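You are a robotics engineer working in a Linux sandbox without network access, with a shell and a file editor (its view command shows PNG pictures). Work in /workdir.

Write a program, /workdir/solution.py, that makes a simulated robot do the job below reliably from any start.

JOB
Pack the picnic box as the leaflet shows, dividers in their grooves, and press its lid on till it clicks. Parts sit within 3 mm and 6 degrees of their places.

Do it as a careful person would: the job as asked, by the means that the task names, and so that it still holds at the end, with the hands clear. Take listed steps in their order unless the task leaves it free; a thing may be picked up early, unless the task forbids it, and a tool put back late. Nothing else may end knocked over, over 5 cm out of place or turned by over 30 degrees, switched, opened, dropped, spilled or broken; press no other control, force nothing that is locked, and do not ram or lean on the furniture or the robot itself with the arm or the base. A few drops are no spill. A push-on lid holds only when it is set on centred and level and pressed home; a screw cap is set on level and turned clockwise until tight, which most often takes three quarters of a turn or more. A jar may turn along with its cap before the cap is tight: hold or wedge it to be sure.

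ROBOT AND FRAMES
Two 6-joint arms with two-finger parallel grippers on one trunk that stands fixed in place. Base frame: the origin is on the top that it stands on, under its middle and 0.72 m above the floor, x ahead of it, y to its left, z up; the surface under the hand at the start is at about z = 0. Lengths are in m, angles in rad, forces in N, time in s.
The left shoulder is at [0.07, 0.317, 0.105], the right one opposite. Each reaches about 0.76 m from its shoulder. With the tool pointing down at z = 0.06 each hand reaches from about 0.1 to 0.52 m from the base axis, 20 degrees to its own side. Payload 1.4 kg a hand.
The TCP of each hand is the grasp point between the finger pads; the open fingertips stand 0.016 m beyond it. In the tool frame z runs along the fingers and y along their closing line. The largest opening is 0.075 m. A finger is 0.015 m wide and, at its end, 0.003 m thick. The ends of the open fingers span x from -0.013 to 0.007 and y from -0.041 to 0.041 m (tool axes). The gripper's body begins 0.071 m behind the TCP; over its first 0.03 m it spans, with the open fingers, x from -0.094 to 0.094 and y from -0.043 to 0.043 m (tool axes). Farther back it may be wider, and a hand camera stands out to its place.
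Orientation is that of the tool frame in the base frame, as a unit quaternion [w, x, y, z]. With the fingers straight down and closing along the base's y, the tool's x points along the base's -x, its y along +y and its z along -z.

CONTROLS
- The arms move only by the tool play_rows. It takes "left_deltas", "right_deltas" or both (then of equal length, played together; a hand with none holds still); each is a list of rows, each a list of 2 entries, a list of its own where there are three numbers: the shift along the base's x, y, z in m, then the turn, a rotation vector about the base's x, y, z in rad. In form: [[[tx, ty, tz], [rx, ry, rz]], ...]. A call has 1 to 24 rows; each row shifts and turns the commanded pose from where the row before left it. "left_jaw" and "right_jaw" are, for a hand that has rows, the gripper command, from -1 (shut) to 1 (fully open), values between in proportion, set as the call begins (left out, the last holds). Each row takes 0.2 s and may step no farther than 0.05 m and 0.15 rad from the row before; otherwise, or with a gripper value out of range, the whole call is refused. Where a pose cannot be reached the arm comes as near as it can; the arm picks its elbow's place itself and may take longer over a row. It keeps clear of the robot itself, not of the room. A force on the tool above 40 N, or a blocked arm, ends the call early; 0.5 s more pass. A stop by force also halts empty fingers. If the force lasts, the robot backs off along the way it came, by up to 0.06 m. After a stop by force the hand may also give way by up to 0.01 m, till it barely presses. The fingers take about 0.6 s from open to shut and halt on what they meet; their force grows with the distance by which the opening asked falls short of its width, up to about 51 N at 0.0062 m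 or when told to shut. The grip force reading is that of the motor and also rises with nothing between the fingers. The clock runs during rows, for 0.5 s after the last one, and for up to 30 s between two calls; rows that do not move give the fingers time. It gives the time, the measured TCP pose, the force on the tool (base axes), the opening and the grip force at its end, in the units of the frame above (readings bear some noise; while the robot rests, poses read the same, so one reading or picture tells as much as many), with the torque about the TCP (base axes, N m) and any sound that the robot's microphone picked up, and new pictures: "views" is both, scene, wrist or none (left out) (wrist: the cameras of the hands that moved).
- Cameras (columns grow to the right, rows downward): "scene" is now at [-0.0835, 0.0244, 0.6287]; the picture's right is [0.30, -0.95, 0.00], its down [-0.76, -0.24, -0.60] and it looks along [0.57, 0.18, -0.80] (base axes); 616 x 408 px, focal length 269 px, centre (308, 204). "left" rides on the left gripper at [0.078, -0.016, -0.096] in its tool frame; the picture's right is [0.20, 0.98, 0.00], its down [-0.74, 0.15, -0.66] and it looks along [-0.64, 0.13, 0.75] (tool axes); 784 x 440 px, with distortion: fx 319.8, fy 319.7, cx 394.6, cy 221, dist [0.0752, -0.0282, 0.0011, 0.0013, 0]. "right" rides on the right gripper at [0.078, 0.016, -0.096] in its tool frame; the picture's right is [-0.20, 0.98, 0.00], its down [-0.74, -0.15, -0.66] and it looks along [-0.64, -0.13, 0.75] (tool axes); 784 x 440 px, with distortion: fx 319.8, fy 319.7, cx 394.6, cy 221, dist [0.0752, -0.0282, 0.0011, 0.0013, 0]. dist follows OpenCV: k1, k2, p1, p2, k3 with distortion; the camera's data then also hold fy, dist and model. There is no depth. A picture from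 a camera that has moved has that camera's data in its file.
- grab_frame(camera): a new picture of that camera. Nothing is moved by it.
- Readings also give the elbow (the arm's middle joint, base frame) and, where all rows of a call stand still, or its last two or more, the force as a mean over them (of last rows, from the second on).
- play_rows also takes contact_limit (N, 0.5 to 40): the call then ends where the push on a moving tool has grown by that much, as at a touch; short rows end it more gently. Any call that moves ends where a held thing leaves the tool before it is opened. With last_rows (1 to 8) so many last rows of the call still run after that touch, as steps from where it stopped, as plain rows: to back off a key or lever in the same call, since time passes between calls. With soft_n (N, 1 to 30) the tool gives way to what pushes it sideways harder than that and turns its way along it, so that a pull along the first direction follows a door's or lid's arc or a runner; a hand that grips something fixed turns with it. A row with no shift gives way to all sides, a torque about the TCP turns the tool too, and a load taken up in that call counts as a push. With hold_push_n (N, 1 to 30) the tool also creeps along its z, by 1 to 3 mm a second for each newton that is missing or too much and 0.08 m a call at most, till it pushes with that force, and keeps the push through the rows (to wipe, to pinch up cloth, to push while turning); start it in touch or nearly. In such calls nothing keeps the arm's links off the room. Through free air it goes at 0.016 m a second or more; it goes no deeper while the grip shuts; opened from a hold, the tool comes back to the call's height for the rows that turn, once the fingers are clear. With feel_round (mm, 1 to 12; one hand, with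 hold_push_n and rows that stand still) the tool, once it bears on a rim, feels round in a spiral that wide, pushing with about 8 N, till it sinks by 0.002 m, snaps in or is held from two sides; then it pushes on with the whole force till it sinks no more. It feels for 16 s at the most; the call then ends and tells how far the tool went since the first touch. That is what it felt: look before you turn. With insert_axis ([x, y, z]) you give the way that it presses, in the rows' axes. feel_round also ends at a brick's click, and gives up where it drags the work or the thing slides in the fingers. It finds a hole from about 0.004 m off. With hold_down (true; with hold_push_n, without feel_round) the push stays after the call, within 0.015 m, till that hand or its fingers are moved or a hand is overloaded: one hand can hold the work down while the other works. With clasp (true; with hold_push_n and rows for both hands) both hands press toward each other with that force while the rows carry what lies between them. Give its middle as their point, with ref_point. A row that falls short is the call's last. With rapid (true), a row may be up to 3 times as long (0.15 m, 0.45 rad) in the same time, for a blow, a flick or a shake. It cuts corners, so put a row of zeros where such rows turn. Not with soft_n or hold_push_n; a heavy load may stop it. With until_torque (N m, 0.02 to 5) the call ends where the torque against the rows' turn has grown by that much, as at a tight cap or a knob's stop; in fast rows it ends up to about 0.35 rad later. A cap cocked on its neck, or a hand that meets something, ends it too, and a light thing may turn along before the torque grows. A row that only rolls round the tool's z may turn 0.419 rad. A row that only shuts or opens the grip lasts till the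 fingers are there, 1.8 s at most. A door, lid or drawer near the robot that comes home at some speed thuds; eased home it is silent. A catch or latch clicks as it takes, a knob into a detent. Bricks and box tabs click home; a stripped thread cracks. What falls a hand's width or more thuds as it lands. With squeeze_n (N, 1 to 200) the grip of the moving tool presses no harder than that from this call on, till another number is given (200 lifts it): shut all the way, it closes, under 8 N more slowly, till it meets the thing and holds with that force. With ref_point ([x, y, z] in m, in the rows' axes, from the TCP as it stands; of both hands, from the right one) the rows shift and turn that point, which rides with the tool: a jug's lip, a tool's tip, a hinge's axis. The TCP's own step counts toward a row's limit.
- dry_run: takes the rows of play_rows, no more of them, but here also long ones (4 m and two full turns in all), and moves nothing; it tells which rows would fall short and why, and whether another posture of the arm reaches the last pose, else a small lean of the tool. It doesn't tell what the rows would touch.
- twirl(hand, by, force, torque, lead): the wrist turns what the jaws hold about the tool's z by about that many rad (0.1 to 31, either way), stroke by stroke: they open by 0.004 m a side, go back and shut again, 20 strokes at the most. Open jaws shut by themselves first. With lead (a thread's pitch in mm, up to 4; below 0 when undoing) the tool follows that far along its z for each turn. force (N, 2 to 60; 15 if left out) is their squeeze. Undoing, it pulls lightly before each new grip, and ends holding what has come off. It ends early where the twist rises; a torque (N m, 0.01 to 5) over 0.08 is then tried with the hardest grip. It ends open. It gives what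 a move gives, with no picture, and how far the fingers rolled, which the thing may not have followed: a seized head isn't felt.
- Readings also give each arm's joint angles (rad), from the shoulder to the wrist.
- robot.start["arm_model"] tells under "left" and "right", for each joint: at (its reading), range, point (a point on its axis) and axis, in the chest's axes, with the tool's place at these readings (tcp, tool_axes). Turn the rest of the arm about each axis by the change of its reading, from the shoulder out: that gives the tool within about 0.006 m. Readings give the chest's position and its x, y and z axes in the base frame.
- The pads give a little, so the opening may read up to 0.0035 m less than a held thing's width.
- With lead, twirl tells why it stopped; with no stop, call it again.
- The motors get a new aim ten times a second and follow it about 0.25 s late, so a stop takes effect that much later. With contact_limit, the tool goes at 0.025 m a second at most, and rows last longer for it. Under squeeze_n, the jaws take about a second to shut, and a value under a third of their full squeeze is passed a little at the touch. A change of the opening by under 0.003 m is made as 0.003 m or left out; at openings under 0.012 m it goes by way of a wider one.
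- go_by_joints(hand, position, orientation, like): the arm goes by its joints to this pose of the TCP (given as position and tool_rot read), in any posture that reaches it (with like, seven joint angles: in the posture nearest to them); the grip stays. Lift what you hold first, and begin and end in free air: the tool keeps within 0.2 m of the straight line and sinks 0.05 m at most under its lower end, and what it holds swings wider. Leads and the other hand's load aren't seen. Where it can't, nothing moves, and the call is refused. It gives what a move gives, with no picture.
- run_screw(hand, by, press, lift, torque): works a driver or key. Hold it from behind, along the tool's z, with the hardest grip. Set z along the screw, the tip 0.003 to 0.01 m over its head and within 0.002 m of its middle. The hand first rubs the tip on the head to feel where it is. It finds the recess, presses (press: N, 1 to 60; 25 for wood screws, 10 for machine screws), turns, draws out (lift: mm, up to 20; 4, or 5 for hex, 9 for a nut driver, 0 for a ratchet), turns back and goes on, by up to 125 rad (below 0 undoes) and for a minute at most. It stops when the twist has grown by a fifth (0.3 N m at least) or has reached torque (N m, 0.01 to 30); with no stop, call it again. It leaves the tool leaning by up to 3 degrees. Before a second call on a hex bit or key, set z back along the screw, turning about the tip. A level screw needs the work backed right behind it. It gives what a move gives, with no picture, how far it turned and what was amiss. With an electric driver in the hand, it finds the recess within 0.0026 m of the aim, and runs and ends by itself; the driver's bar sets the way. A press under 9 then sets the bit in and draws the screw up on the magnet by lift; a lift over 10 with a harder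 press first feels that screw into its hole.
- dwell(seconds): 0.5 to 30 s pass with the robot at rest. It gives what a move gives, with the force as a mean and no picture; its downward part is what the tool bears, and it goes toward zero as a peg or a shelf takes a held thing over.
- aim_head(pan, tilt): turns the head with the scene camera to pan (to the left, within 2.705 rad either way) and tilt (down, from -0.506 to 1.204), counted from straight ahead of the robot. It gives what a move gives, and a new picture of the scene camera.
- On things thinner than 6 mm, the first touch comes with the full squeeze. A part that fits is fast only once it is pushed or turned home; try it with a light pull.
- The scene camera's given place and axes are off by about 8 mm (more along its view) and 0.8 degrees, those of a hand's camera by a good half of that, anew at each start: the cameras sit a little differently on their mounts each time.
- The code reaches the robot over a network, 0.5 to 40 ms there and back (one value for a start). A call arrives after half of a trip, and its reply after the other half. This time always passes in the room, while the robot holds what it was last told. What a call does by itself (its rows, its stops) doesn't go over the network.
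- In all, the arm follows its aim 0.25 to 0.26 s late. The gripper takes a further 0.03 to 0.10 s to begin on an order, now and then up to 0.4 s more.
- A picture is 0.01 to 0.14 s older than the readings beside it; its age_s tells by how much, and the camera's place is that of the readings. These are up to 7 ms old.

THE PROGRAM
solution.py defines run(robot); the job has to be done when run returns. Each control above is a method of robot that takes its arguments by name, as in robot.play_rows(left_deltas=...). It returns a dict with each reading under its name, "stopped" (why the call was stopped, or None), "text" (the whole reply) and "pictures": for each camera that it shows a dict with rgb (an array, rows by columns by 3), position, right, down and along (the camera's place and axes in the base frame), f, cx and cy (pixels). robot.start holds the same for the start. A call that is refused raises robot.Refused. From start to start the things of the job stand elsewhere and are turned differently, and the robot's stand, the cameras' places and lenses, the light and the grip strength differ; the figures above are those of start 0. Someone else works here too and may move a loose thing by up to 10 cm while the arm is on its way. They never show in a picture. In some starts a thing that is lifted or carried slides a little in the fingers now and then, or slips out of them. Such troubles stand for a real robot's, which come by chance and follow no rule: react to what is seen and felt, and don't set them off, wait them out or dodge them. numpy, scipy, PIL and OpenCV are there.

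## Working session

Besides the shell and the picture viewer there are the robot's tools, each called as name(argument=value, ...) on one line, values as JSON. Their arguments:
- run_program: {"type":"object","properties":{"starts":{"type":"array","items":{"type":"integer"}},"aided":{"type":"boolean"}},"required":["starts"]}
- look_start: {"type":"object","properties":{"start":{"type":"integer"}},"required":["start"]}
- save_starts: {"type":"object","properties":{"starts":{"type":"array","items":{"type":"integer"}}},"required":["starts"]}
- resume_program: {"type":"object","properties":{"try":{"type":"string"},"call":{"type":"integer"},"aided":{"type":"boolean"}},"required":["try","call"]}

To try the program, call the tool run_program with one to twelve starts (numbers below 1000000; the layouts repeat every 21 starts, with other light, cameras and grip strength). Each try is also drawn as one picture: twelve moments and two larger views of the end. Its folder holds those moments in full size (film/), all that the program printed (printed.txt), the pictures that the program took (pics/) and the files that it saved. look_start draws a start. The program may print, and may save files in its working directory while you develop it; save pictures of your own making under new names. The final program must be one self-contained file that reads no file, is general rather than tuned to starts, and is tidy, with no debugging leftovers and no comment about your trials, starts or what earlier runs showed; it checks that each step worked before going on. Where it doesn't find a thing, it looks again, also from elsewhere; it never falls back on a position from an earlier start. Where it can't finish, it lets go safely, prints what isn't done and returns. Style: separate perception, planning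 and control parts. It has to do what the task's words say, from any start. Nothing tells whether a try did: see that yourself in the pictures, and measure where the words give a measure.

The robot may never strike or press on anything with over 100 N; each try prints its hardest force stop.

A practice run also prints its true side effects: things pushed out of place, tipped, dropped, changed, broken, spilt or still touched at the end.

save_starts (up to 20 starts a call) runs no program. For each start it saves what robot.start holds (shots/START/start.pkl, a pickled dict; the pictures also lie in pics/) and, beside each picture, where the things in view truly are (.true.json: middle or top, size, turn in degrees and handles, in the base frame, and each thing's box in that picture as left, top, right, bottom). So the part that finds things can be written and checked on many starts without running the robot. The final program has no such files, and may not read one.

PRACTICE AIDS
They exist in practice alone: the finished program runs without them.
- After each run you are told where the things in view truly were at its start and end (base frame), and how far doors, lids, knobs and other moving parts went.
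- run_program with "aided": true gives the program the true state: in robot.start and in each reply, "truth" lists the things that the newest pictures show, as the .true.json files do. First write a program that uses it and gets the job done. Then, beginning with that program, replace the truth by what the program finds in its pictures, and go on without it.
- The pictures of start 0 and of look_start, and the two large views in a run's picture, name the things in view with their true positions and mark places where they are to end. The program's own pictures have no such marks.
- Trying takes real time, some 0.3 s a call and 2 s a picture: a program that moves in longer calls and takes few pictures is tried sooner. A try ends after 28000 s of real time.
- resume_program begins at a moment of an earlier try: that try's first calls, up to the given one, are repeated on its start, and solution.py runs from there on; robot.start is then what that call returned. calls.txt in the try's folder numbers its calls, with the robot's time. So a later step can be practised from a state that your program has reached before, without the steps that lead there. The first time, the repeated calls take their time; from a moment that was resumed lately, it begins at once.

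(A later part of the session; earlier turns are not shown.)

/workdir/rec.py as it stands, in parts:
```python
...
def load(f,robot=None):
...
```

run_program(starts=[212,213,214,215,216,217,218,219,220,221,222,223])

```text
start 212: the program ran to its end; ended at 594 s after 453 calls; force stops 0; side effects: none; picture: runs/044_start212/film.png
truly, at the start (base frame, m): seaweed rice roll middle [0.457, 0.667, 0.015], turned 99.0 degrees; long divider middle [0.297, 0.021, 0.026], turned -135.0 degrees; short divider middle [0.269, 0.049, 0.026], turned -135.0 degrees; sauce bottle middle [0.124, 0.015, 0.02], turned -61.0 degrees; seaweed rice roll middle [0.515, 0.715, 0.015], turned -158.0 degrees; seaweed rice roll middle [0.508, 0.548, 0.021], turned 129.0 degrees; seaweed rice roll middle [0.433, 0.453, 0.021], turned -159.0 degrees; fluted cup middle [0.313, 0.514, 0.011], turned -128.0 degrees; rice cake middle [0.152, 0.342, 0.016], turned -76.0 degrees; fluted cup middle [0.236, 0.396, 0.011], turned -152.0 degrees; rice cake middle [0.066, 0.087, 0.018], turned -122.0 degrees; omelette slice middle [0.331, -0.028, 0.02], turned 7.0 degrees; omelette slice middle [0.174, 0.091, 0.021], turned -33.0 degrees; snap lid middle [0.654, 0.463, 0.031], turned -135.0 degrees; flags drawer middle [0.437, -0.414, 0.042], slid to 0.0 (shut 0.0, open 0.22); cupcake middle [0.532, -0.409, 0.192]
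truly, at the end (base frame, m): seaweed rice roll middle [0.409, 0.193, 0.025], turned 31.0 degrees; long divider middle [0.408, 0.226, 0.027], turned -135.0 degrees; short divider middle [0.365, 0.245, 0.027], turned 135.0 degrees; sauce bottle middle [0.32, 0.2, 0.03], turned 79.0 degrees; seaweed rice roll middle [0.38, 0.163, 0.025], turned -28.0 degrees; seaweed rice roll middle [0.44, 0.223, 0.025], turned -102.0 degrees; seaweed rice roll middle [0.469, 0.253, 0.025], turned 130.0 degrees; fluted cup middle [0.422, 0.303, 0.021], turned -27.0 degrees; rice cake middle [0.421, 0.303, 0.029], turned 108.0 degrees; fluted cup middle [0.386, 0.266, 0.021], turned 161.0 degrees; rice cake middle [0.386, 0.266, 0.029], turned 129.0 degrees; omelette slice middle [0.338, 0.218, 0.025], turned 45.0 degrees; omelette slice middle [0.352, 0.234, 0.025], turned -135.0 degrees; snap lid middle [0.394, 0.239, 0.051], turned -135.0 degrees; picnic box middle [0.394, 0.239, 0.019], turned -135.0 degrees; picnic lunch kit board middle [0.438, 0.297, 0.009], turned -135.0 degrees
truly, parts that move: flags drawer slides from 0 (shut) to 220 (open) mm: 0 at the start, 0 to 0 on the way, 0 at the end
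The box is packed and its lid has clicked home.

start 213: the program ran to its end; ended at 759 s after 543 calls; force stops 0; side effects: none; picture: runs/044_start213/film.png
truly, at the start (base frame, m): seaweed rice roll middle [0.622, 0.701, 0.018], turned -69.0 degrees; long divider middle [0.297, 0.021, 0.026], turned -135.0 degrees; short divider middle [0.269, 0.049, 0.026], turned -135.0 degrees; sauce bottle middle [0.357, -0.022, 0.02], turned 137.0 degrees; seaweed rice roll middle [0.525, 0.668, 0.015], turned -142.0 degrees; seaweed rice roll middle [0.287, 0.355, 0.021], turned 97.0 degrees; seaweed rice roll middle [0.355, 0.545, 0.015], turned -34.0 degrees; fluted cup middle [0.466, 0.401, 0.017], turned -24.0 degrees; rice cake middle [0.092, 0.132, 0.022], turned 64.0 degrees; fluted cup middle [0.268, 0.282, 0.017], turned 139.0 degrees; rice cake middle [0.168, 0.19, 0.022], turned -139.0 degrees; omelette slice middle [0.218, 0.071, 0.021], turned -150.0 degrees; omelette slice middle [0.302, -0.09, 0.01], turned 130.0 degrees; snap lid middle [0.687, 0.441, 0.031], turned 38.0 degrees; flags drawer middle [0.437, -0.414, 0.042], slid to 0.0 (shut 0.0, open 0.22); cupcake middle [0.532, -0.409, 0.192]
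truly, at the end (base frame, m): seaweed rice roll middle [0.373, 0.16, 0.025], turned 27.0 degrees; long divider middle [0.401, 0.221, 0.027], turned -137.0 degrees; short divider middle [0.36, 0.242, 0.027], turned -47.0 degrees; sauce bottle middle [0.314, 0.197, 0.03], turned -136.0 degrees; seaweed rice roll middle [0.403, 0.189, 0.025], turned 81.0 degrees; seaweed rice roll middle [0.465, 0.246, 0.025], turned 55.0 degrees; seaweed rice roll middle [0.434, 0.217, 0.025], turned -78.0 degrees; fluted cup middle [0.419, 0.295, 0.021], turned -11.0 degrees; rice cake middle [0.418, 0.296, 0.029], turned 1.0 degrees; fluted cup middle [0.381, 0.262, 0.021], turned -179.0 degrees; rice cake middle [0.381, 0.263, 0.029], turned 109.0 degrees; omelette slice middle [0.347, 0.23, 0.025], turned -137.0 degrees; omelette slice middle [0.334, 0.215, 0.025], turned -137.0 degrees; snap lid middle [0.389, 0.235, 0.051], turned 43.0 degrees; picnic box middle [0.389, 0.235, 0.019], turned -137.0 degrees; picnic lunch kit board middle [0.438, 0.297, 0.009], turned -135.0 degrees
truly, parts that move: flags drawer slides from 0 (shut) to 220 (open) mm: 0 at the start, 0 to 0 on the way, 0 at the end
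The box is packed and its lid has clicked home.

start 214: the program ran to its end; ended at 592 s after 435 calls; force stops 0; side effects: none; picture: runs/044_start214/film.png
truly, at the start (base frame, m): seaweed rice roll middle [0.471, 0.632, 0.015], turned 173.0 degrees; long divider middle [0.297, 0.021, 0.026], turned -135.0 degrees; short divider middle [0.269, 0.049, 0.026], turned -135.0 degrees; sauce bottle middle [0.145, -0.015, 0.01], turned 130.0 degrees; seaweed rice roll middle [0.612, 0.682, 0.021], turned 57.0 degrees; seaweed rice roll middle [0.541, 0.534, 0.021], turned -135.0 degrees; seaweed rice roll middle [0.266, 0.481, 0.015], turned -107.0 degrees; fluted cup middle [0.358, 0.423, 0.017], turned -167.0 degrees; rice cake middle [0.165, 0.349, 0.016], turned 100.0 degrees; fluted cup middle [0.243, 0.391, 0.011], turned 67.0 degrees; rice cake middle [0.103, 0.161, 0.022], turned 174.0 degrees; omelette slice middle [0.26, 0.168, 0.021], turned -27.0 degrees; omelette slice middle [0.328, -0.032, 0.02], turned -142.0 degrees; snap lid middle [0.704, 0.487, 0.031], turned 144.0 degrees; flags drawer middle [0.437, -0.414, 0.042], slid to 0.0 (shut 0.0, open 0.22); candles drawer middle [0.437, -0.414, -0.098], slid to 0.0 (shut 0.0, open 0.22)
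truly, at the end (base frame, m): seaweed rice roll middle [0.438, 0.22, 0.025], turned 118.0 degrees; long divider middle [0.406, 0.223, 0.027], turned -135.0 degrees; short divider middle [0.365, 0.243, 0.027], turned 135.0 degrees; sauce bottle middle [0.145, -0.015, 0.01], turned 130.0 degrees; seaweed rice roll middle [0.378, 0.163, 0.025], turned 142.0 degrees; seaweed rice roll middle [0.408, 0.191, 0.025], turned -6.0 degrees; seaweed rice roll middle [0.469, 0.251, 0.025], turned -177.0 degrees; fluted cup middle [0.421, 0.3, 0.021], turned -55.0 degrees; rice cake middle [0.42, 0.299, 0.029], turned 138.0 degrees; fluted cup middle [0.384, 0.264, 0.021], turned 157.0 degrees; rice cake middle [0.385, 0.265, 0.029], turned -97.0 degrees; omelette slice middle [0.352, 0.232, 0.025], turned -135.0 degrees; omelette slice middle [0.129, 0.093, 0.021], turned -106.0 degrees; snap lid middle [0.704, 0.487, 0.031], turned 144.0 degrees; cupcake middle [0.532, -0.409, 0.192]; flags drawer middle [0.437, -0.414, 0.042], slid to 0.0 (shut 0.0, open 0.22)
truly, parts that move: flags drawer slides from 0 (shut) to 220 (open) mm: 0 at the start, 0 to 0 on the way, 0 at the end; candles drawer slides from 0 (shut) to 220 (open) mm: 0 at the start, 0 to 0 on the way, 0 at the end
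Setback with the omelette: the arm would be overstretched
Setback with the omelette: the arm would be overstretched
Setback with the omelette: the arm would be overstretched
Setback with the omelette: the arm would be overstretched
Setback with the omelette: the arm would be overstretched
Setback with the omelette: the arm would be overstretched
Setback with the omelette: the arm would be overstretched
Setback with the omelette: the arm would be overstretched
Setback with the omelette: the arm would be overstretched
Setback with the omelette: the arm would be overstretched
Setback with the omelette: the arm would be overstretched
Setback with the omelette: the arm would be overstretched
Not done: omelette, bottle, lid

start 215: the program ran to its end; ended at 650 s after 436 calls; force stops 0; side effects: none; picture: runs/044_start215/film.png
truly, at the start (base frame, m): seaweed rice roll middle [0.221, 0.355, 0.021], turned 28.0 degrees; long divider middle [0.445, -0.325, 0.026], turned -90.0 degrees; short divider middle [0.405, -0.325, 0.026], turned -90.0 degrees; sauce bottle middle [0.498, -0.394, 0.026], turned -116.0 degrees; seaweed rice roll middle [0.184, 0.224, 0.018], turned 80.0 degrees; seaweed rice roll middle [0.255, 0.21, 0.021], turned -90.0 degrees; seaweed rice roll middle [0.141, 0.006, 0.015], turned -156.0 degrees; fluted cup middle [0.092, 0.073, 0.011], turned 175.0 degrees; rice cake middle [0.214, -0.232, 0.022], turned -10.0 degrees; fluted cup middle [0.105, -0.114, 0.011], turned -135.0 degrees; rice cake middle [0.219, -0.304, 0.022], turned -40.0 degrees; omelette slice middle [0.331, -0.309, 0.021], turned 21.0 degrees; omelette slice middle [0.315, -0.445, 0.018], turned 162.0 degrees; snap lid middle [0.385, 0.24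, 0.031], turned -90.0 degrees; picnic box middle [0.36, -0.102, 0.019], turned -90.0 degrees; picnic lunch kit board middle [0.35, -0.03, 0.009], turned -90.0 degrees
truly, at the end (base frame, m): seaweed rice roll middle [0.401, -0.168, 0.025], turned -121.0 degrees; long divider middle [0.378, -0.106, 0.027], turned 90.0 degrees; short divider middle [0.334, -0.122, 0.027], turned -180.0 degrees; sauce bottle middle [0.335, -0.185, 0.03], turned -17.0 degrees; seaweed rice roll middle [0.401, -0.043, 0.025], turned -162.0 degrees; seaweed rice roll middle [0.402, -0.085, 0.025], turned -148.0 degrees; seaweed rice roll middle [0.403, -0.127, 0.025], turned -167.0 degrees; fluted cup middle [0.335, -0.041, 0.021], turned 149.0 degrees; rice cake middle [0.335, -0.042, 0.029], turned 157.0 degrees; fluted cup middle [0.334, -0.093, 0.021], turned -57.0 degrees; rice cake middle [0.335, -0.094, 0.029], turned 142.0 degrees; omelette slice middle [0.335, -0.137, 0.025], turned 89.0 degrees; omelette slice middle [0.334, -0.16, 0.025], turned -89.0 degrees; snap lid middle [0.359, -0.106, 0.051], turned -90.0 degrees; teal class t-shirt middle [0.303, 0.534, 0.032], its own corners (two of the hem, then the upper outer ends) [[0.224, 0.53, 0.001], [0.296, 0.538, 0.001], [0.352, 0.436, 0.001], [0.248, 0.611, 0.001]], the middle of its top edge [0.387, 0.512, 0.005], 21% lying open; picnic box middle [0.359, -0.106, 0.019], turned -90.0 degrees
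The box is packed and its lid has clicked home.

start 216: the program ran to its end; ended at 664 s after 487 calls; force stops 0; side effects: none; picture: runs/044_start216/film.png
truly, at the start (base frame, m): seaweed rice roll middle [0.535, 0.62, 0.019], turned 166.0 degrees; long divider middle [0.297, 0.021, 0.026], turned -135.0 degrees; short divider middle [0.269, 0.049, 0.026], turned -135.0 degrees; sauce bottle middle [0.198, 0.041, 0.026], turned -72.0 degrees; seaweed rice roll middle [0.569, 0.74, 0.015], turned 125.0 degrees; seaweed rice roll middle [0.541, 0.534, 0.021], turned -135.0 degrees; seaweed rice roll middle [0.368, 0.587, 0.015], turned 153.0 degrees; fluted cup middle [0.456, 0.414, 0.017], turned 22.0 degrees; rice cake middle [0.296, 0.303, 0.022], turned -9.0 degrees; fluted cup middle [0.242, 0.385, 0.011], turned 114.0 degrees; rice cake middle [0.136, 0.078, 0.022], turned 153.0 degrees; omelette slice middle [0.242, 0.171, 0.021], turned -19.0 degrees; omelette slice middle [0.152, 0.004, 0.019], turned -179.0 degrees; snap lid middle [0.654, 0.463, 0.031], turned -135.0 degrees; flags drawer middle [0.437, -0.414, 0.042], slid to 0.0 (shut 0.0, open 0.22); candles drawer middle [0.437, -0.414, -0.098], slid to 0.0 (shut 0.0, open 0.22)
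truly, at the end (base frame, m): seaweed rice roll middle [0.409, 0.194, 0.025], turned 101.0 degrees; long divider middle [0.408, 0.225, 0.027], turned -135.0 degrees; short divider middle [0.365, 0.246, 0.027], turned 135.0 degrees; sauce bottle middle [0.32, 0.2, 0.03], turned 41.0 degrees; seaweed rice roll middle [0.381, 0.163, 0.025], turned 47.0 degrees; seaweed rice roll middle [0.439, 0.223, 0.025], turned 174.0 degrees; seaweed rice roll middle [0.469, 0.253, 0.025], turned 62.0 degrees; fluted cup middle [0.423, 0.303, 0.021], turned 35.0 degrees; rice cake middle [0.423, 0.303, 0.029], turned -61.0 degrees; fluted cup middle [0.385, 0.266, 0.021], turned 93.0 degrees; rice cake middle [0.386, 0.267, 0.029], turned 65.0 degrees; omelette slice middle [0.353, 0.232, 0.025], turned -135.0 degrees; omelette slice middle [0.337, 0.219, 0.025], turned 45.0 degrees; snap lid middle [0.394, 0.239, 0.051], turned -135.0 degrees; picnic box middle [0.394, 0.239, 0.019], turned -135.0 degrees; picnic lunch kit board middle [0.438, 0.297, 0.009], turned -135.0 degrees
truly, parts that move: flags drawer slides from 0 (shut) to 220 (open) mm: 0 at the start, 0 to 0 on the way, 0 at the end; candles drawer slides from 0 (shut) to 220 (open) mm: 0 at the start, 0 to 0 on the way, 0 at the end
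Setback with the green cake: no grip reaches it
Setback with the omelette: stopped in row 2 (left hand): the held thing left the tool; the commanded pose is now the measured one
Setback with the omelette: stopped in row 17 (left hand): the held thing left the tool; the commanded pose is now the measured one
The box is packed and its lid has clicked home.

start 217: the program ran to its end; ended at 773 s after 558 calls; force stops 1, the hardest at 42 N; side effects: none; picture: runs/044_start217/film.png
truly, at the start (base frame, m): seaweed rice roll middle [0.558, 0.562, 0.021], turned -145.0 degrees; long divider middle [0.297, 0.021, 0.026], turned -135.0 degrees; short divider middle [0.269, 0.049, 0.026], turned -135.0 degrees; sauce bottle middle [0.19, 0.052, 0.026], turned 36.0 degrees; seaweed rice roll middle [0.571, 0.706, 0.015], turned 57.0 degrees; seaweed rice roll middle [0.48, 0.596, 0.015], turned -46.0 degrees; seaweed rice roll middle [0.498, 0.464, 0.021], turned 176.0 degrees; fluted cup middle [0.368, 0.416, 0.017], turned -28.0 degrees; rice cake middle [0.298, 0.364, 0.022], turned -118.0 degrees; fluted cup middle [0.105, 0.15, 0.017], turned 77.0 degrees; rice cake middle [0.164, 0.375, 0.016], turned 145.0 degrees; omelette slice middle [0.249, 0.102, 0.021], turned 78.0 degrees; omelette slice middle [0.352, 0.011, 0.021], turned -116.0 degrees; snap lid middle [0.684, 0.481, 0.031], turned -33.0 degrees; flags drawer middle [0.437, -0.414, 0.042], slid to 0.0 (shut 0.0, open 0.22); candles drawer middle [0.437, -0.414, -0.098], slid to 0.0 (shut 0.0, open 0.22)
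truly, at the end (base frame, m): seaweed rice roll middle [0.404, 0.189, 0.025], turned 158.0 degrees; long divider middle [0.403, 0.221, 0.027], turned -136.0 degrees; short divider middle [0.361, 0.242, 0.027], turned 134.0 degrees; sauce bottle middle [0.315, 0.198, 0.03], turned 157.0 degrees; seaweed rice roll middle [0.376, 0.16, 0.025], turned -173.0 degrees; seaweed rice roll middle [0.437, 0.218, 0.025], turned -51.0 degrees; seaweed rice roll middle [0.464, 0.248, 0.025], turned 105.0 degrees; fluted cup middle [0.419, 0.298, 0.021], turned 92.0 degrees; rice cake middle [0.419, 0.298, 0.029], turned -177.0 degrees; fluted cup middle [0.383, 0.262, 0.021], turned -119.0 degrees; rice cake middle [0.383, 0.261, 0.029], turned -31.0 degrees; omelette slice middle [0.349, 0.23, 0.025], turned 44.0 degrees; omelette slice middle [0.334, 0.214, 0.025], turned 44.0 degrees; snap lid middle [0.39, 0.235, 0.051], turned 44.0 degrees; picnic box middle [0.39, 0.235, 0.019], turned -136.0 degrees; picnic lunch kit board middle [0.438, 0.297, 0.009], turned -135.0 degrees
truly, parts that move: flags drawer slides from 0 (shut) to 220 (open) mm: 0 at the start, 0 to 0 on the way, 0 at the end; candles drawer slides from 0 (shut) to 220 (open) mm: 0 at the start, 0 to 0 on the way, 0 at the end
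Setback with the green cake: the green cake is not where it was
Setback with the omelette: stopped in row 4 (left hand): the force on the tool passed its limit at 42 N (the readings are from after the stop); the commanded pose is now the measured one
Setback with the green cake: the green cake is not where it was
Setback with the green cake: the green cake is not where it was
The box is packed and its lid has clicked home.

start 218: the program ran to its end; ended at 712 s after 548 calls; force stops 0; side effects: none; picture: runs/044_start218/film.png
truly, at the start (base frame, m): seaweed rice roll middle [0.644, 0.65, 0.021], turned 40.0 degrees; long divider middle [0.297, 0.021, 0.026], turned -135.0 degrees; short divider middle [0.269, 0.049, 0.026], turned -135.0 degrees; sauce bottle middle [0.176, 0.052, 0.026], turned 93.0 degrees; seaweed rice roll middle [0.604, 0.694, 0.018], turned -53.0 degrees; seaweed rice roll middle [0.436, 0.649, 0.015], turned 46.0 degrees; seaweed rice roll middle [0.426, 0.442, 0.021], turned 161.0 degrees; fluted cup middle [0.341, 0.409, 0.017], turned -72.0 degrees; fluted cup middle [0.253, 0.308, 0.017], turned 43.0 degrees; rice cake middle [0.086, 0.097, 0.022], turned -142.0 degrees; omelette slice middle [0.36, 0.023, 0.021], turned 52.0 degrees; omelette slice middle [0.31, -0.054, 0.019], turned -68.0 degrees; snap lid middle [0.721, 0.489, 0.031], turned 42.0 degrees; flags drawer middle [0.437, -0.414, 0.042], slid to 0.0 (shut 0.0, open 0.22); candles drawer middle [0.437, -0.414, -0.098], slid to 0.0 (shut 0.0, open 0.22); picnic lunch kit board middle [0.438, 0.297, 0.009], turned -135.0 degrees
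truly, at the end (base frame, m): seaweed rice roll middle [0.381, 0.165, 0.025], turned -14.0 degrees; long divider middle [0.407, 0.226, 0.027], turned -135.0 degrees; short divider middle [0.365, 0.246, 0.027], turned 135.0 degrees; sauce bottle middle [0.321, 0.201, 0.03], turned -159.0 degrees; seaweed rice roll middle [0.41, 0.193, 0.025], turned -127.0 degrees; seaweed rice roll middle [0.44, 0.224, 0.025], turned 36.0 degrees; seaweed rice roll middle [0.468, 0.254, 0.025], turned 92.0 degrees; fluted cup middle [0.422, 0.303, 0.021], turned 53.0 degrees; rice cake middle [0.422, 0.303, 0.029], turned 138.0 degrees; fluted cup middle [0.386, 0.266, 0.021], turned 85.0 degrees; rice cake middle [0.386, 0.267, 0.029], turned -172.0 degrees; omelette slice middle [0.339, 0.219, 0.025], turned -135.0 degrees; omelette slice middle [0.353, 0.234, 0.025], turned 46.0 degrees; snap lid middle [0.394, 0.239, 0.051], turned 45.0 degrees; picnic box middle [0.394, 0.239, 0.019], turned -135.0 degrees; picnic lunch kit board middle [0.438, 0.297, 0.009], turned -135.0 degrees
truly, parts that move: flags drawer slides from 0 (shut) to 220 (open) mm: 0 at the start, 0 to 0 on the way, 0 at the end; candles drawer slides from 0 (shut) to 220 (open) mm: 0 at the start, 0 to 0 on the way, 0 at the end
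Setback with the lid: stopped in row 5 (left hand): the held thing left the tool; the commanded pose is now the measured one
The lid has slipped out of the fingers.
The box is packed and its lid has clicked home.

start 219: the program ran to its end; ended at 816 s after 558 calls; force stops 0; side effects: none; picture: runs/044_start219/film.png
truly, at the start (base frame, m): seaweed rice roll middle [0.617, 0.641, 0.021], turned 11.0 degrees; long divider middle [0.297, 0.021, 0.026], turned -135.0 degrees; short divider middle [0.269, 0.049, 0.026], turned -135.0 degrees; sauce bottle middle [0.31, -0.079, 0.01], turned -134.0 degrees; seaweed rice roll middle [0.559, 0.578, 0.021], turned 59.0 degrees; seaweed rice roll middle [0.247, 0.399, 0.015], turned -179.0 degrees; seaweed rice roll middle [0.429, 0.617, 0.015], turned -178.0 degrees; fluted cup middle [0.377, 0.473, 0.014], turned -139.0 degrees; rice cake middle [0.074, 0.055, 0.014], turned -38.0 degrees; fluted cup middle [0.205, 0.33, 0.011], turned -27.0 degrees; rice cake middle [0.245, 0.239, 0.022], turned -75.0 degrees; omelette slice middle [0.161, 0.088, 0.021], turned -157.0 degrees; omelette slice middle [0.367, -0.012, 0.018], turned -126.0 degrees; snap lid middle [0.709, 0.464, 0.031], turned 49.0 degrees; flags drawer middle [0.437, -0.414, 0.042], slid to 0.0 (shut 0.0, open 0.22); cupcake middle [0.532, -0.409, 0.192]
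truly, at the end (base frame, m): seaweed rice roll middle [0.379, 0.164, 0.025], turned 99.0 degrees; long divider middle [0.406, 0.225, 0.027], turned -135.0 degrees; short divider middle [0.365, 0.245, 0.027], turned 135.0 degrees; sauce bottle middle [0.32, 0.2, 0.03], turned 121.0 degrees; seaweed rice roll middle [0.41, 0.193, 0.025], turned -3.0 degrees; seaweed rice roll middle [0.469, 0.252, 0.025], turned 122.0 degrees; seaweed rice roll middle [0.44, 0.223, 0.025], turned -53.0 degrees; fluted cup middle [0.422, 0.302, 0.021], turned 133.0 degrees; rice cake middle [0.421, 0.301, 0.029], turned -177.0 degrees; fluted cup middle [0.385, 0.267, 0.021], turned 53.0 degrees; rice cake middle [0.385, 0.265, 0.029], turned 54.0 degrees; omelette slice middle [0.352, 0.234, 0.025], turned 46.0 degrees; omelette slice middle [0.337, 0.218, 0.025], turned 45.0 degrees; snap lid middle [0.393, 0.239, 0.051], turned 45.0 degrees; picnic box middle [0.393, 0.239, 0.019], turned -135.0 degrees; picnic lunch kit board middle [0.438, 0.297, 0.009], turned -135.0 degrees
truly, parts that move: flags drawer slides from 0 (shut) to 220 (open) mm: 0 at the start, 0 to 0 on the way, 0 at the end
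Setback with the bottle: the hand does not get where it should
The box is packed and its lid has clicked home.

start 220: the program ran to its end; ended at 703 s after 494 calls; force stops 0; side effects: none; picture: runs/044_start220/film.png
truly, at the start (base frame, m): seaweed rice roll middle [0.208, 0.358, 0.021], turned -87.0 degrees; long divider middle [0.445, -0.325, 0.026], turned -90.0 degrees; short divider middle [0.405, -0.325, 0.026], turned -90.0 degrees; sauce bottle middle [0.373, -0.33, 0.026], turned 13.0 degrees; seaweed rice roll middle [0.333, 0.386, 0.018], turned 147.0 degrees; seaweed rice roll middle [0.229, 0.207, 0.021], turned 67.0 degrees; seaweed rice roll middle [0.232, 0.145, 0.021], turned -179.0 degrees; fluted cup middle [0.114, -0.012, 0.011], turned -86.0 degrees; rice cake middle [0.184, -0.192, 0.016], turned 41.0 degrees; fluted cup middle [0.152, -0.095, 0.011], turned 103.0 degrees; rice cake middle [0.277, -0.42, 0.022], turned -154.0 degrees; omelette slice middle [0.301, -0.264, 0.021], turned -52.0 degrees; omelette slice middle [0.315, -0.325, 0.021], turned -90.0 degrees; snap lid middle [0.385, 0.24, 0.031], turned -90.0 degrees; picnic box middle [0.36, -0.102, 0.019], turned -90.0 degrees; picnic lunch kit board middle [0.35, -0.03, 0.009], turned -90.0 degrees
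truly, at the end (base frame, m): seaweed rice roll middle [0.402, -0.043, 0.025], turned -150.0 degrees; long divider middle [0.378, -0.106, 0.027], turned -90.0 degrees; short divider middle [0.334, -0.122, 0.027], turned 180.0 degrees; sauce bottle middle [0.334, -0.185, 0.03], turned 101.0 degrees; seaweed rice roll middle [0.403, -0.168, 0.025], turned 27.0 degrees; seaweed rice roll middle [0.403, -0.084, 0.025], turned 86.0 degrees; seaweed rice roll middle [0.403, -0.126, 0.025], turned 137.0 degrees; fluted cup middle [0.335, -0.042, 0.021], turned -6.0 degrees; rice cake middle [0.334, -0.041, 0.029], turned -80.0 degrees; fluted cup middle [0.335, -0.091, 0.021], turned 105.0 degrees; rice cake middle [0.334, -0.093, 0.029], turned 65.0 degrees; omelette slice middle [0.335, -0.138, 0.025], turned -90.0 degrees; omelette slice middle [0.334, -0.158, 0.025], turned -90.0 degrees; snap lid middle [0.36, -0.105, 0.051], turned -90.0 degrees; teal class t-shirt middle [0.303, 0.534, 0.032], its own corners (two of the hem, then the upper outer ends) [[0.224, 0.53, 0.001], [0.296, 0.538, 0.001], [0.352, 0.436, 0.001], [0.248, 0.611, 0.001]], the middle of its top edge [0.387, 0.512, 0.005], 21% lying open; picnic box middle [0.36, -0.105, 0.019], turned -90.0 degrees
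The box is packed and its lid has clicked home.

start 221: the program ran to its end; ended at 664 s after 484 calls; force stops 0; side effects: none; picture: runs/044_start221/film.png
truly, at the start (base frame, m): seaweed rice roll middle [0.648, 0.646, 0.021], turned -109.0 degrees; long divider middle [0.297, 0.021, 0.026], turned -135.0 degrees; short divider middle [0.269, 0.049, 0.026], turned -135.0 degrees; sauce bottle middle [0.239, 0.064, 0.026], turned 7.0 degrees; seaweed rice roll middle [0.549, 0.663, 0.015], turned -79.0 degrees; seaweed rice roll middle [0.554, 0.515, 0.021], turned -37.0 degrees; seaweed rice roll middle [0.412, 0.406, 0.021], turned -139.0 degrees; fluted cup middle [0.257, 0.483, 0.011], turned 107.0 degrees; rice cake middle [0.142, 0.237, 0.016], turned 121.0 degrees; fluted cup middle [0.222, 0.311, 0.015], turned -35.0 degrees; rice cake middle [0.103, 0.129, 0.022], turned -136.0 degrees; omelette slice middle [0.222, 0.148, 0.021], turned 73.0 degrees; omelette slice middle [0.18, 0.009, 0.021], turned 158.0 degrees; snap lid middle [0.679, 0.45, 0.031], turned -123.0 degrees; flags drawer middle [0.437, -0.414, 0.042], slid to 0.0 (shut 0.0, open 0.22); cupcake middle [0.532, -0.409, 0.192]
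truly, at the end (base frame, m): seaweed rice roll middle [0.38, 0.164, 0.025], turned 129.0 degrees; long divider middle [0.407, 0.226, 0.027], turned -135.0 degrees; short divider middle [0.365, 0.246, 0.027], turned 135.0 degrees; sauce bottle middle [0.32, 0.201, 0.03], turned 92.0 degrees; seaweed rice roll middle [0.41, 0.194, 0.025], turned 160.0 degrees; seaweed rice roll middle [0.439, 0.223, 0.025], turned -93.0 degrees; seaweed rice roll middle [0.469, 0.254, 0.025], turned 164.0 degrees; fluted cup middle [0.422, 0.303, 0.021], turned 107.0 degrees; rice cake middle [0.421, 0.303, 0.029], turned -7.0 degrees; fluted cup middle [0.385, 0.267, 0.021], turned -92.0 degrees; rice cake middle [0.386, 0.268, 0.029], turned -167.0 degrees; omelette slice middle [0.355, 0.234, 0.025], turned -132.0 degrees; omelette slice middle [0.338, 0.217, 0.025], turned -135.0 degrees; snap lid middle [0.394, 0.239, 0.051], turned -135.0 degrees; picnic box middle [0.394, 0.239, 0.019], turned -135.0 degrees; picnic lunch kit board middle [0.438, 0.297, 0.009], turned -135.0 degrees
truly, parts that move: flags drawer slides from 0 (shut) to 220 (open) mm: 0 at the start, 0 to 0 on the way, 0 at the end
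The box is packed and its lid has clicked home.

start 222: the program ran to its end; ended at 676 s after 497 calls; force stops 0; side effects: none; picture: runs/044_start222/film.png
truly, at the start (base frame, m): seaweed rice roll middle [0.644, 0.653, 0.021], turned -58.0 degrees; long divider middle [0.297, 0.021, 0.026], turned -135.0 degrees; short divider middle [0.269, 0.049, 0.026], turned -135.0 degrees; sauce bottle middle [0.354, 0.004, 0.026], turned 154.0 degrees; seaweed rice roll middle [0.501, 0.726, 0.015], turned 125.0 degrees; seaweed rice roll middle [0.499, 0.567, 0.021], turned 49.0 degrees; seaweed rice roll middle [0.448, 0.449, 0.021], turned -116.0 degrees; fluted cup middle [0.346, 0.565, 0.011], turned -143.0 degrees; rice cake middle [0.136, 0.204, 0.022], turned -133.0 degrees; fluted cup middle [0.235, 0.321, 0.015], turned -43.0 degrees; rice cake middle [0.256, 0.45, 0.016], turned -76.0 degrees; omelette slice middle [0.247, 0.156, 0.021], turned -135.0 degrees; omelette slice middle [0.23, 0.101, 0.021], turned 144.0 degrees; snap lid middle [0.712, 0.465, 0.031], turned 131.0 degrees; flags drawer middle [0.437, -0.414, 0.042], slid to 0.0 (shut 0.0, open 0.22); candles drawer middle [0.437, -0.414, -0.098], slid to 0.0 (shut 0.0, open 0.22)
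truly, at the end (base frame, m): seaweed rice roll middle [0.379, 0.16, 0.025], turned -136.0 degrees; long divider middle [0.405, 0.224, 0.027], turned -135.0 degrees; short divider middle [0.364, 0.243, 0.027], turned -45.0 degrees; sauce bottle middle [0.319, 0.199, 0.03], turned -115.0 degrees; seaweed rice roll middle [0.409, 0.191, 0.025], turned 16.0 degrees; seaweed rice roll middle [0.439, 0.221, 0.025], turned 50.0 degrees; seaweed rice roll middle [0.467, 0.251, 0.025], turned 177.0 degrees; fluted cup middle [0.42, 0.3, 0.021], turned -37.0 degrees; rice cake middle [0.42, 0.301, 0.029], turned 114.0 degrees; fluted cup middle [0.385, 0.264, 0.021], turned -110.0 degrees; rice cake middle [0.384, 0.264, 0.029], turned -154.0 degrees; omelette slice middle [0.351, 0.23, 0.025], turned 46.0 degrees; omelette slice middle [0.337, 0.216, 0.025], turned 45.0 degrees; snap lid middle [0.392, 0.237, 0.051], turned -135.0 degrees; picnic box middle [0.392, 0.237, 0.019], turned -135.0 degrees; picnic lunch kit board middle [0.438, 0.297, 0.009], turned -135.0 degrees
truly, parts that move: flags drawer slides from 0 (shut) to 220 (open) mm: 0 at the start, 0 to 0 on the way, 0 at the end; candles drawer slides from 0 (shut) to 220 (open) mm: 0 at the start, 0 to 0 on the way, 0 at the end
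The box is packed and its lid has clicked home.

start 223: the program ran to its end; ended at 773 s after 512 calls; force stops 0; side effects: none; picture: runs/044_start223/film.png
truly, at the start (base frame, m): seaweed rice roll middle [0.442, 0.68, 0.015], turned -31.0 degrees; long divider middle [0.297, 0.021, 0.026], turned -135.0 degrees; short divider middle [0.269, 0.049, 0.026], turned -135.0 degrees; sauce bottle middle [0.165, 0.014, 0.026], turned 89.0 degrees; seaweed rice roll middle [0.495, 0.637, 0.015], turned 53.0 degrees; seaweed rice roll middle [0.541, 0.534, 0.021], turned -135.0 degrees; seaweed rice roll middle [0.337, 0.477, 0.015], turned -111.0 degrees; fluted cup middle [0.447, 0.536, 0.015], turned 133.0 degrees; rice cake middle [0.252, 0.296, 0.022], turned 130.0 degrees; fluted cup middle [0.225, 0.436, 0.011], turned 5.0 degrees; rice cake middle [0.128, 0.247, 0.014], turned 43.0 degrees; omelette slice middle [0.114, 0.027, 0.018], turned 140.0 degrees; omelette slice middle [0.343, -0.033, 0.018], turned 180.0 degrees; snap lid middle [0.654, 0.463, 0.031], turned -135.0 degrees; flags drawer middle [0.437, -0.414, 0.042], slid to 0.0 (shut 0.0, open 0.22); cupcake middle [0.532, -0.409, 0.192]
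truly, at the end (base frame, m): seaweed rice roll middle [0.41, 0.194, 0.025], turned -93.0 degrees; long divider middle [0.406, 0.226, 0.027], turned -135.0 degrees; short divider middle [0.364, 0.245, 0.027], turned 135.0 degrees; sauce bottle middle [0.319, 0.201, 0.03], turned -160.0 degrees; seaweed rice roll middle [0.379, 0.164, 0.025], turned -33.0 degrees; seaweed rice roll middle [0.437, 0.224, 0.025], turned 152.0 degrees; seaweed rice roll middle [0.469, 0.254, 0.025], turned 169.0 degrees; fluted cup middle [0.422, 0.303, 0.021], turned 69.0 degrees; rice cake middle [0.421, 0.302, 0.029], turned -124.0 degrees; fluted cup middle [0.385, 0.266, 0.021], turned -23.0 degrees; rice cake middle [0.385, 0.266, 0.029], turned 37.0 degrees; omelette slice middle [0.351, 0.234, 0.025], turned -135.0 degrees; omelette slice middle [0.337, 0.218, 0.025], turned -135.0 degrees; snap lid middle [0.393, 0.239, 0.051], turned -135.0 degrees; picnic box middle [0.393, 0.239, 0.019], turned -135.0 degrees; picnic lunch kit board middle [0.438, 0.297, 0.009], turned -135.0 degrees
truly, parts that move: flags drawer slides from 0 (shut) to 220 (open) mm: 0 at the start, 0 to 0 on the way, 0 at the end
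Setback with the green cake: no grip reaches it
Setback with the green cake: the green cake is not where it was
Setback with the green cake: no grip reaches it
The box is packed and its lid has clicked home.
```

```bash
cd /workdir && grep -n -E "DEV|log\(|open\(" solution.py; cat chk.py; python3 chk.py <<'E'
212 394 239 -135 408,226 365,245 409,193 380,163 440,223 469,253 422,303 386,266 421,303 386,266 338,218 352,234 320,200
213 389 235 -137 401,221 360,242 373,160 403,189 465,246 434,217 419,295 381,262 418,296 381,263 347,230 334,215 314,197
215 359 -106 -90 378,-106 334,-122 401,-168 401,-43 402,-85 403,-127 335,-41 334,-93 335,-42 335,-94 335,-137 334,-160 335,-185
216 394 239 -135 408,225 365,246 409,194 381,163 439,223 469,253 423,303 385,266 423,303 386,267 353,232 337,219 320,200
217 390 235 -136 403,221 361,242 404,189 376,160 437,218 464,248 419,298 383,262 419,298 383,261 349,230 334,214 315,198
218 394 239 -135 407,226 365,246 381,165 410,193 440,224 468,254 422,303 386,266 422,303 386,267 339,219 353,234 321,201
219 393 239 -135 406,225 365,245 379,164 410,193 469,252 440,223 422,302 385,267 421,301 385,265 352,234 337,218 320,200
220 360 -105 -90 378,-106 334,-122 402,-43 403,-168 403,-84 403,-126 335,-42 335,-91 334,-41 334,-93 335,-138 334,-158 334,-185
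221 394 239 -135 407,226 365,246 380,164 410,194 439,223 469,254 422,303 385,267 421,303 386,268 355,234 338,217 320,201
222 392 237 -135 405,224 364,243 379,160 409,191 439,221 467,251 420,300 385,264 420,301 384,264 351,230 337,216 319,199
223 393 239 -135 406,226 364,245 410,194 379,164 437,224 469,254 422,303 385,266 421,302 385,266 351,234 337,218 319,201
E
cat sheet.py; awk '{print $4}' runs/044_start214/calls.txt | tail -70 | uniq -c | tr '\n' ';'; ls runs/044_start214/pics | grep png | tail -24 | tr '\n' ' '
```

```text
539:        light = np.log(colour.sum(-1) + 30)
"""chk.py < lines 'start boxx boxy yaw  LD SD 4 rolls 2 cups 2 cakes 2 omelettes bottle' (mm): worst true misfits"""
import sys,numpy as np
PL=[('LD',0,19),('SD',16,-24.5),*[('ro',u,43.8) for u in(-63,-21,21,63)],('cu',-64,-25),('cu',-13,-25),('ca',-64,-25),('ca',-13,-25),('om',32.5,-25),('om',53.9,-25),('bo',80,-25)]
for l in sys.stdin:
    v=[float(x) for x in l.replace(',',' ').split()]
    if not v: continue
    a=np.radians(v[3]);R=np.array([[np.cos(a),np.sin(a)],[-np.sin(a),np.cos(a)]]);P=(np.reshape(v[4:],(-1,2))-v[1:3])@R.T
    e=[(min(np.hypot(*(p-q[1:])) for q in PL if q[0]==k[0]),k[0]) for p,k in zip(P,PL)]
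    print(int(v[0]),len(P),' '.join('%s %.1f'%(k,d) for d,k in sorted(e)[::-1][:3]))
212 13 om 1.4 ca 1.2 cu 1.1
213 13 om 2.1 cu 1.9 bo 1.8
215 13 ro 2.1 om 1.8 ro 1.8
216 13 cu 1.8 ca 1.8 om 1.7
217 13 ro 1.9 om 1.5 ro 1.5
218 13 ro 2.1 ro 1.6 bo 1.5
219 13 cu 1.4 bo 1.3 cu 1.2
220 13 ro 2.1 SD 1.8 LD 1.4
221 13 ca 2.2 om 1.7 om 1.6
222 13 om 1.7 ro 1.6 bo 1.5
223 13 ro 2.1 cu 1.8 ro 1.5
"""sheet.py run first last scale cols: contact sheet of a run's own pictures"""
import sys,glob,cv2,numpy as np
n,s=sys.argv[1].split('.');a,b=int(sys.argv[2]),int(sys.argv[3]);k=float(sys.argv[4]);c=int(sys.argv[5]);st=int(sys.argv[6]) if len(sys.argv)>6 else 1
F=[f for f in sorted(glob.glob(f'runs/{int(n):03d}_start{s}/pics/*.png')) if a<=int(f.split('/')[-1].split('_')[0])<=b][::st]
W,H=int(784*k),int(440*k);S=np.zeros((H*((len(F)+c-1)//c),W*c,3),'u1')
for i,f in enumerate(F):
    im=cv2.resize(cv2.imread(f),(W,H),interpolation=cv2.INTER_AREA);cv2.putText(im,f.split('/')[-1][:5],(3,14),0,.5,(255,255,255),1);S[i//c*H:i//c*H+H,i%c*W:i%c*W+W]=im
cv2.imwrite('v/a.png',S);print(len(F))
      1 play_rows;      1 grab_frame;      1 play_rows;      1 grab_frame;      3 play_rows;      1 dry_run;      1 play_rows;      1 grab_frame;      1 play_rows;      1 grab_frame;      2 play_rows;      1 dry_run;      1 play_rows;      1 grab_frame;      1 play_rows;      1 dry_run;      1 play_rows;      1 grab_frame;      1 play_rows;      1 dry_run;      1 play_rows;      1 grab_frame;      1 play_rows;      1 dry_run;      1 play_rows;      1 grab_frame;      1 play_rows;      1 dry_run;      1 play_rows;      1 grab_frame;      1 play_rows;      1 dry_run;      1 play_rows;      1 grab_frame;      1 play_rows;      1 dry_run;      1 play_rows;      1 grab_frame;      1 play_rows;      1 dry_run;      1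 play_rows;      1 grab_frame;      1 play_rows;      1 dry_run;      1 play_rows;      1 grab_frame;      1 play_rows;      1 dry_run;      1 play_rows;      1 grab_frame;      1 play_rows;      1 dry_run;      1 play_rows;      1 grab_frame;      4 play_rows;      1 dry_run;      1 play_rows;      1 grab_frame;      1 play_rows;      1 grab_frame;      2 play_rows;      1 grab_frame;      1 play_rows;394_left.png 396_left.png 398_left.png 400_left.png 404_left.png 408_right.png 411_right.png 413_right.png 419_right.png 421_right.png 427_right.png 431_right.png 435_right.png 439_right.png 443_right.png 447_right.png 451_right.png 455_right.png 460_right.png 464_right.png 468_right.png 475_right.png 477_right.png 480_right.png 
```

```bash
cd /workdir && python3 sheet.py 44.214 404 480 .5 4 && sed -n '375,435p' runs/044_start214/calls.txt | awk '{printf "%s:%s:%s ",$1,$2,substr($4,1,4)}'; ls runs/044_start214; python3 - <<'E'
import json,glob,numpy as np
np.set_printoptions(suppress=True,precision=3)
for f in sorted(glob.glob('/workdir/runs/044_start214/pics/4*_right.json')):
    d=json.load(open(f));print(f[-14:-5],np.array(d['position']),np.array(d['along']))
E
```

```text
20
375:528.2:grab 376:531.2:play 377:531.3:grab 378:533.9:play 379:535.2:play 380:535.3:dry_ 381:536.4:play 382:536.5:grab 383:538.5:play 384:538.5:dry_ 385:539.7:play 386:539.7:grab 387:541.7:play 388:541.8:dry_ 389:542.9:play 390:542.9:grab 391:545.2:play 392:545.2:dry_ 393:546.4:play 394:546.4:grab 395:548.3:play 396:548.4:dry_ 397:549.6:play 398:549.6:grab 399:552.0:play 400:552.1:dry_ 401:553.2:play 402:553.2:grab 403:554.9:play 404:555.0:dry_ 405:556.1:play 406:556.1:grab 407:558.7:play 408:558.7:dry_ 409:559.9:play 410:559.9:grab 411:562.2:play 412:562.2:dry_ 413:563.4:play 414:563.4:grab 415:565.4:play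 416:565.5:dry_ 417:566.6:play 418:566.7:grab 419:568.8:play 420:568.9:dry_ 421:570.0:play 422:570.0:grab 423:571.7:play 424:572.8:play 425:573.9:play 426:576.3:play 427:576.4:dry_ 428:579.2:play 429:579.2:grab 430:582.9:play 431:582.9:grab 432:584.7:play 433:586.4:play 434:586.5:grab 435:591.6:play calls.txt
film
film.png
pics
printed.txt
solution.py
408_right [ 0.213 -0.104  0.146] [ 0.745  0.545 -0.384]
411_right [ 0.232 -0.102  0.118] [ 0.763  0.513 -0.394]
413_right [ 0.231 -0.101  0.08 ] [ 0.767  0.512 -0.387]
419_right [0.224 0.12  0.136] [ 0.771  0.544 -0.33 ]
421_right [0.234 0.144 0.118] [ 0.792  0.535 -0.294]
427_right [0.221 0.119 0.143] [ 0.782  0.533 -0.323]
431_right [0.22  0.121 0.144] [ 0.783  0.538 -0.313]
435_right [0.22  0.119 0.145] [ 0.783  0.537 -0.312]
439_right [0.22  0.12  0.147] [ 0.784  0.539 -0.308]
443_right [0.22  0.12  0.147] [ 0.784  0.539 -0.307]
447_right [0.22  0.12  0.147] [ 0.784  0.539 -0.307]
451_right [0.22  0.12  0.148] [ 0.784  0.539 -0.307]
455_right [0.22  0.12  0.148] [ 0.784  0.539 -0.306]
460_right [0.22  0.12  0.148] [ 0.784  0.539 -0.306]
464_right [0.22  0.12  0.148] [ 0.784  0.539 -0.306]
468_right [0.221 0.12  0.148] [ 0.785  0.539 -0.305]
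475_right [ 0.078 -0.02   0.146] [ 0.409  0.855 -0.319]
477_right [ 0.077 -0.018  0.085] [ 0.405  0.862 -0.305]
480_right [ 0.077 -0.019  0.129] [ 0.405  0.863 -0.303]
```

View /workdir/v/a.png

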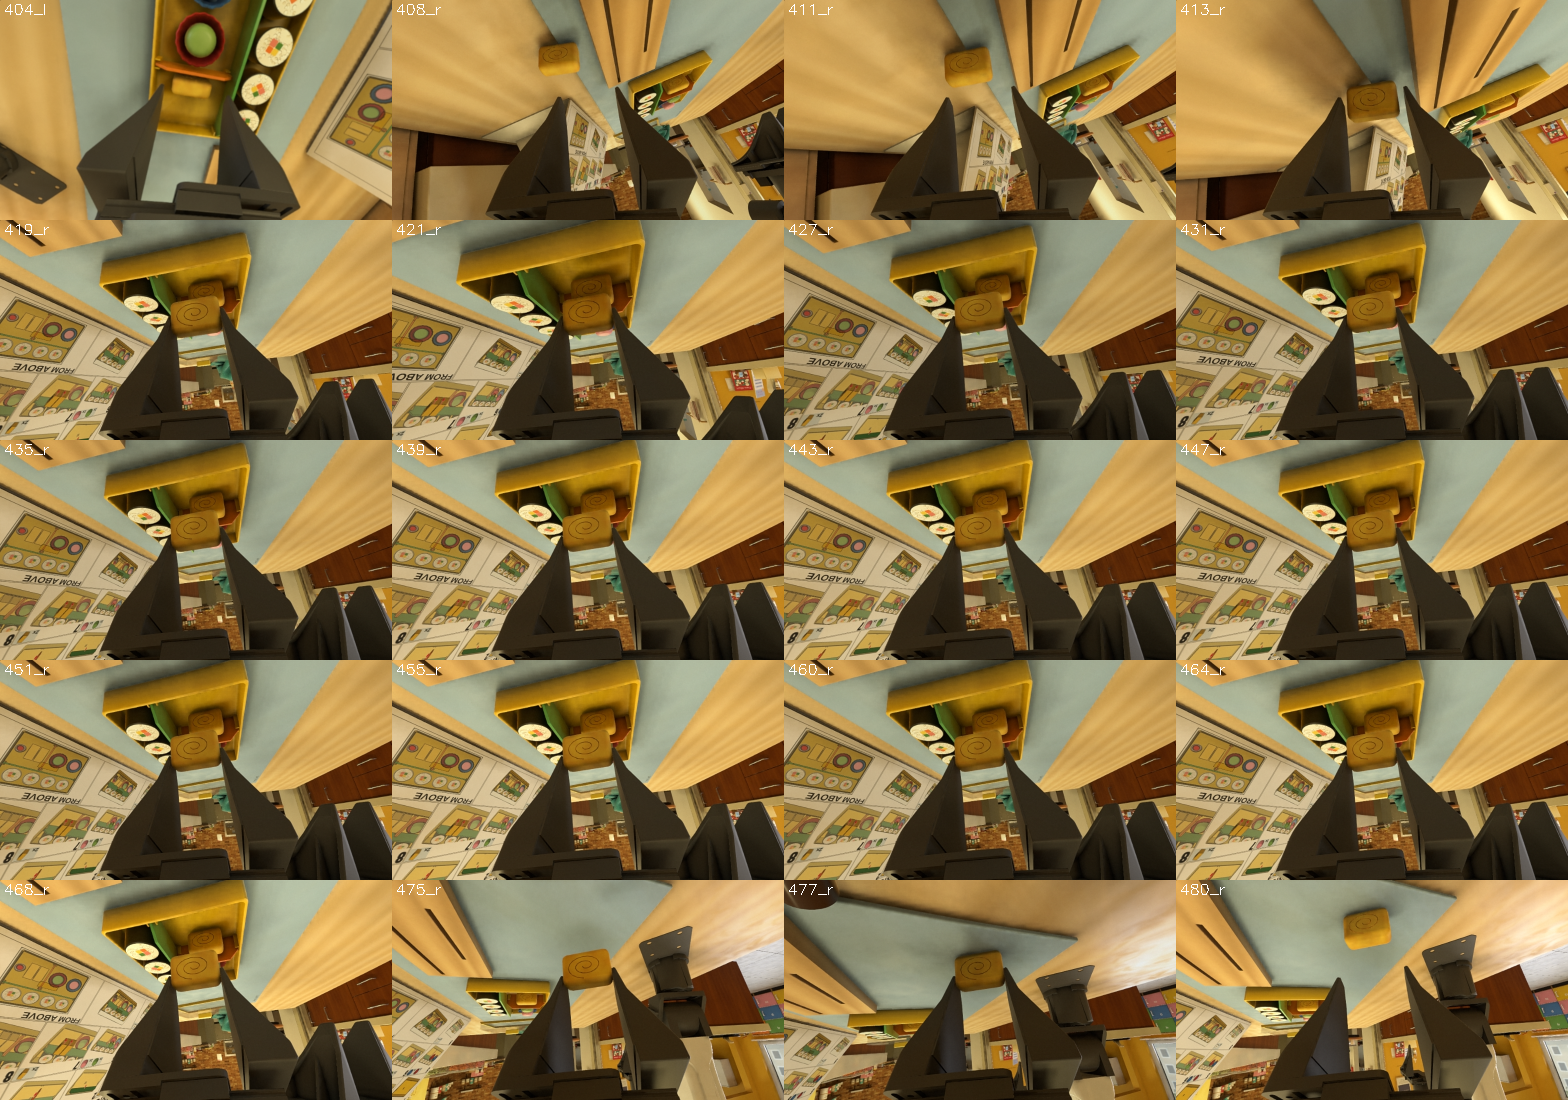

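```bash
cd /workdir && sed -n '/^class Linkage/,/^class [A-Z]*[a-z]*:$/p' src/*.py | head -90; cat smoke.py
```

```text
class Linkage:
    """The kinematics of one arm; all methods also take stacks of poses or joint angles."""

    AXES = (2, 1, 1, 1, 0, 2)
    LOW = np.array([-2.5, -1.535, 0.45, -1.535, -1.535, -2.059])
    HIGH = np.array([2.5, 2.059, 3.054, 1.535, 1.535, 2.059])
    SHOULDER, UPPER, FORE, BEND, WRIST = (0.02, 0, 0.105), 0.264, 0.2522, 0.24, 0.074
    SPAN = 0.504
    TOOL = DOWN @ shift(0.0446, 0, 0.166)

    def __init__(self, model):
        self.base = np.r_[model["point"][0][:2], 0.0]

    def links(self, joints):
        angles = np.moveaxis(joints - (0, 0, self.BEND, np.pi - self.BEND, 0, 0), -1, 0)
        offsets = (self.base, self.SHOULDER, (0, 0, self.UPPER), (0, 0, self.FORE), (0, 0, -self.WRIST), (0, 0, 0))
        moves = [shift(*offset) @ turn(axis, angle) for offset, axis, angle in zip(offsets, self.AXES, angles)]
        return list(itertools.accumulate(moves, np.matmul))

    def tool(self, joints):
        return self.links(joints)[-1] @ self.TOOL

    def _planar(self, pose):
        """The arm's swing, the wrist's pose and pitch in the arm's plane, and the forearm's end from the shoulder."""
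        wrist = pose @ inverse(self.TOOL)
        x, y, z = np.moveaxis(wrist[..., :3, 3] - self.base, -1, 0)
        swing = np.arctan2(y, x)
        rest = turn(2, -swing) @ wrist
        pitch = np.arctan2(rest[..., 0, 2], rest[..., 2, 2])
        out = np.hypot(x, y) + self.WRIST * np.sin(pitch) - self.SHOULDER[0]
        return swing, rest, pitch, out, z + self.WRIST * np.cos(pitch) - self.SHOULDER[2]

    def overreach(self, pose):
        """The level shift that brings a pose near enough for the elbow to stay bent."""
        swing, _, _, out, up = self._planar(pose)
        excess = (out - np.sqrt((self.SPAN ** 2 - up ** 2).clip(0))).clip(0)
        return -excess[..., None] * np.stack([np.cos(swing), np.sin(swing), 0 * swing], -1)

    def joints(self, pose):
        swing, rest, pitch, out, up = self._planar(pose)
        cosine = (out ** 2 + up ** 2 - self.UPPER ** 2 - self.FORE ** 2) / (2 * self.UPPER * self.FORE)
        bend = np.arccos(np.clip(cosine, -1, 1))
        lean = np.arctan2(out, up) - np.arctan2(self.FORE * np.sin(bend), self.UPPER + self.FORE * np.cos(bend))
        elbow = bend + self.BEND
        return np.stack([swing, lean, elbow, np.pi + pitch - lean - elbow, -np.arcsin(rest[..., 1, 2].clip(-1, 1)),
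                         np.arctan2(rest[..., 1, 0], rest[..., 1, 1])], -1)

    def slack(self, pose):
        """The least distance of a joint from its limit at this pose; below 0 when out of reach."""
        joints = self.joints(pose)
        return np.minimum(joints - self.LOW, self.HIGH - joints).min(-1)


# ======================================================================================
# Perception: pictures and outlines
# ======================================================================================

class Picture:
"""runs solution.py against a kinematic mock until the first pictures stop making sense; catches plain errors"""
import sys,os,pickle,numpy as np,runpy,tempfile
from main import *
class Done(BaseException): pass
class R:
    class Refused(Exception): pass
    def __init__(s): s.start=pickle.load(open('/workdir/shots/5/start.pkl','rb'));s.r=dict(s.start);s.n=0
    def play_rows(s,**k):
        s.n+=1
        if s.n>3: raise Done
        return dict(s.r,stopped=None,text='')
    def dry_run(s,**k): return dict(stopped=None,text='')
    def grab_frame(s,camera): return dict(pictures=s.start['pictures'])
    def aim_head(s,**k): return dict(s.r)
os.chdir(tempfile.mkdtemp())
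try: runpy.run_path('/workdir/solution.py')['run'](R())
except Done: print('smoke ok')
```

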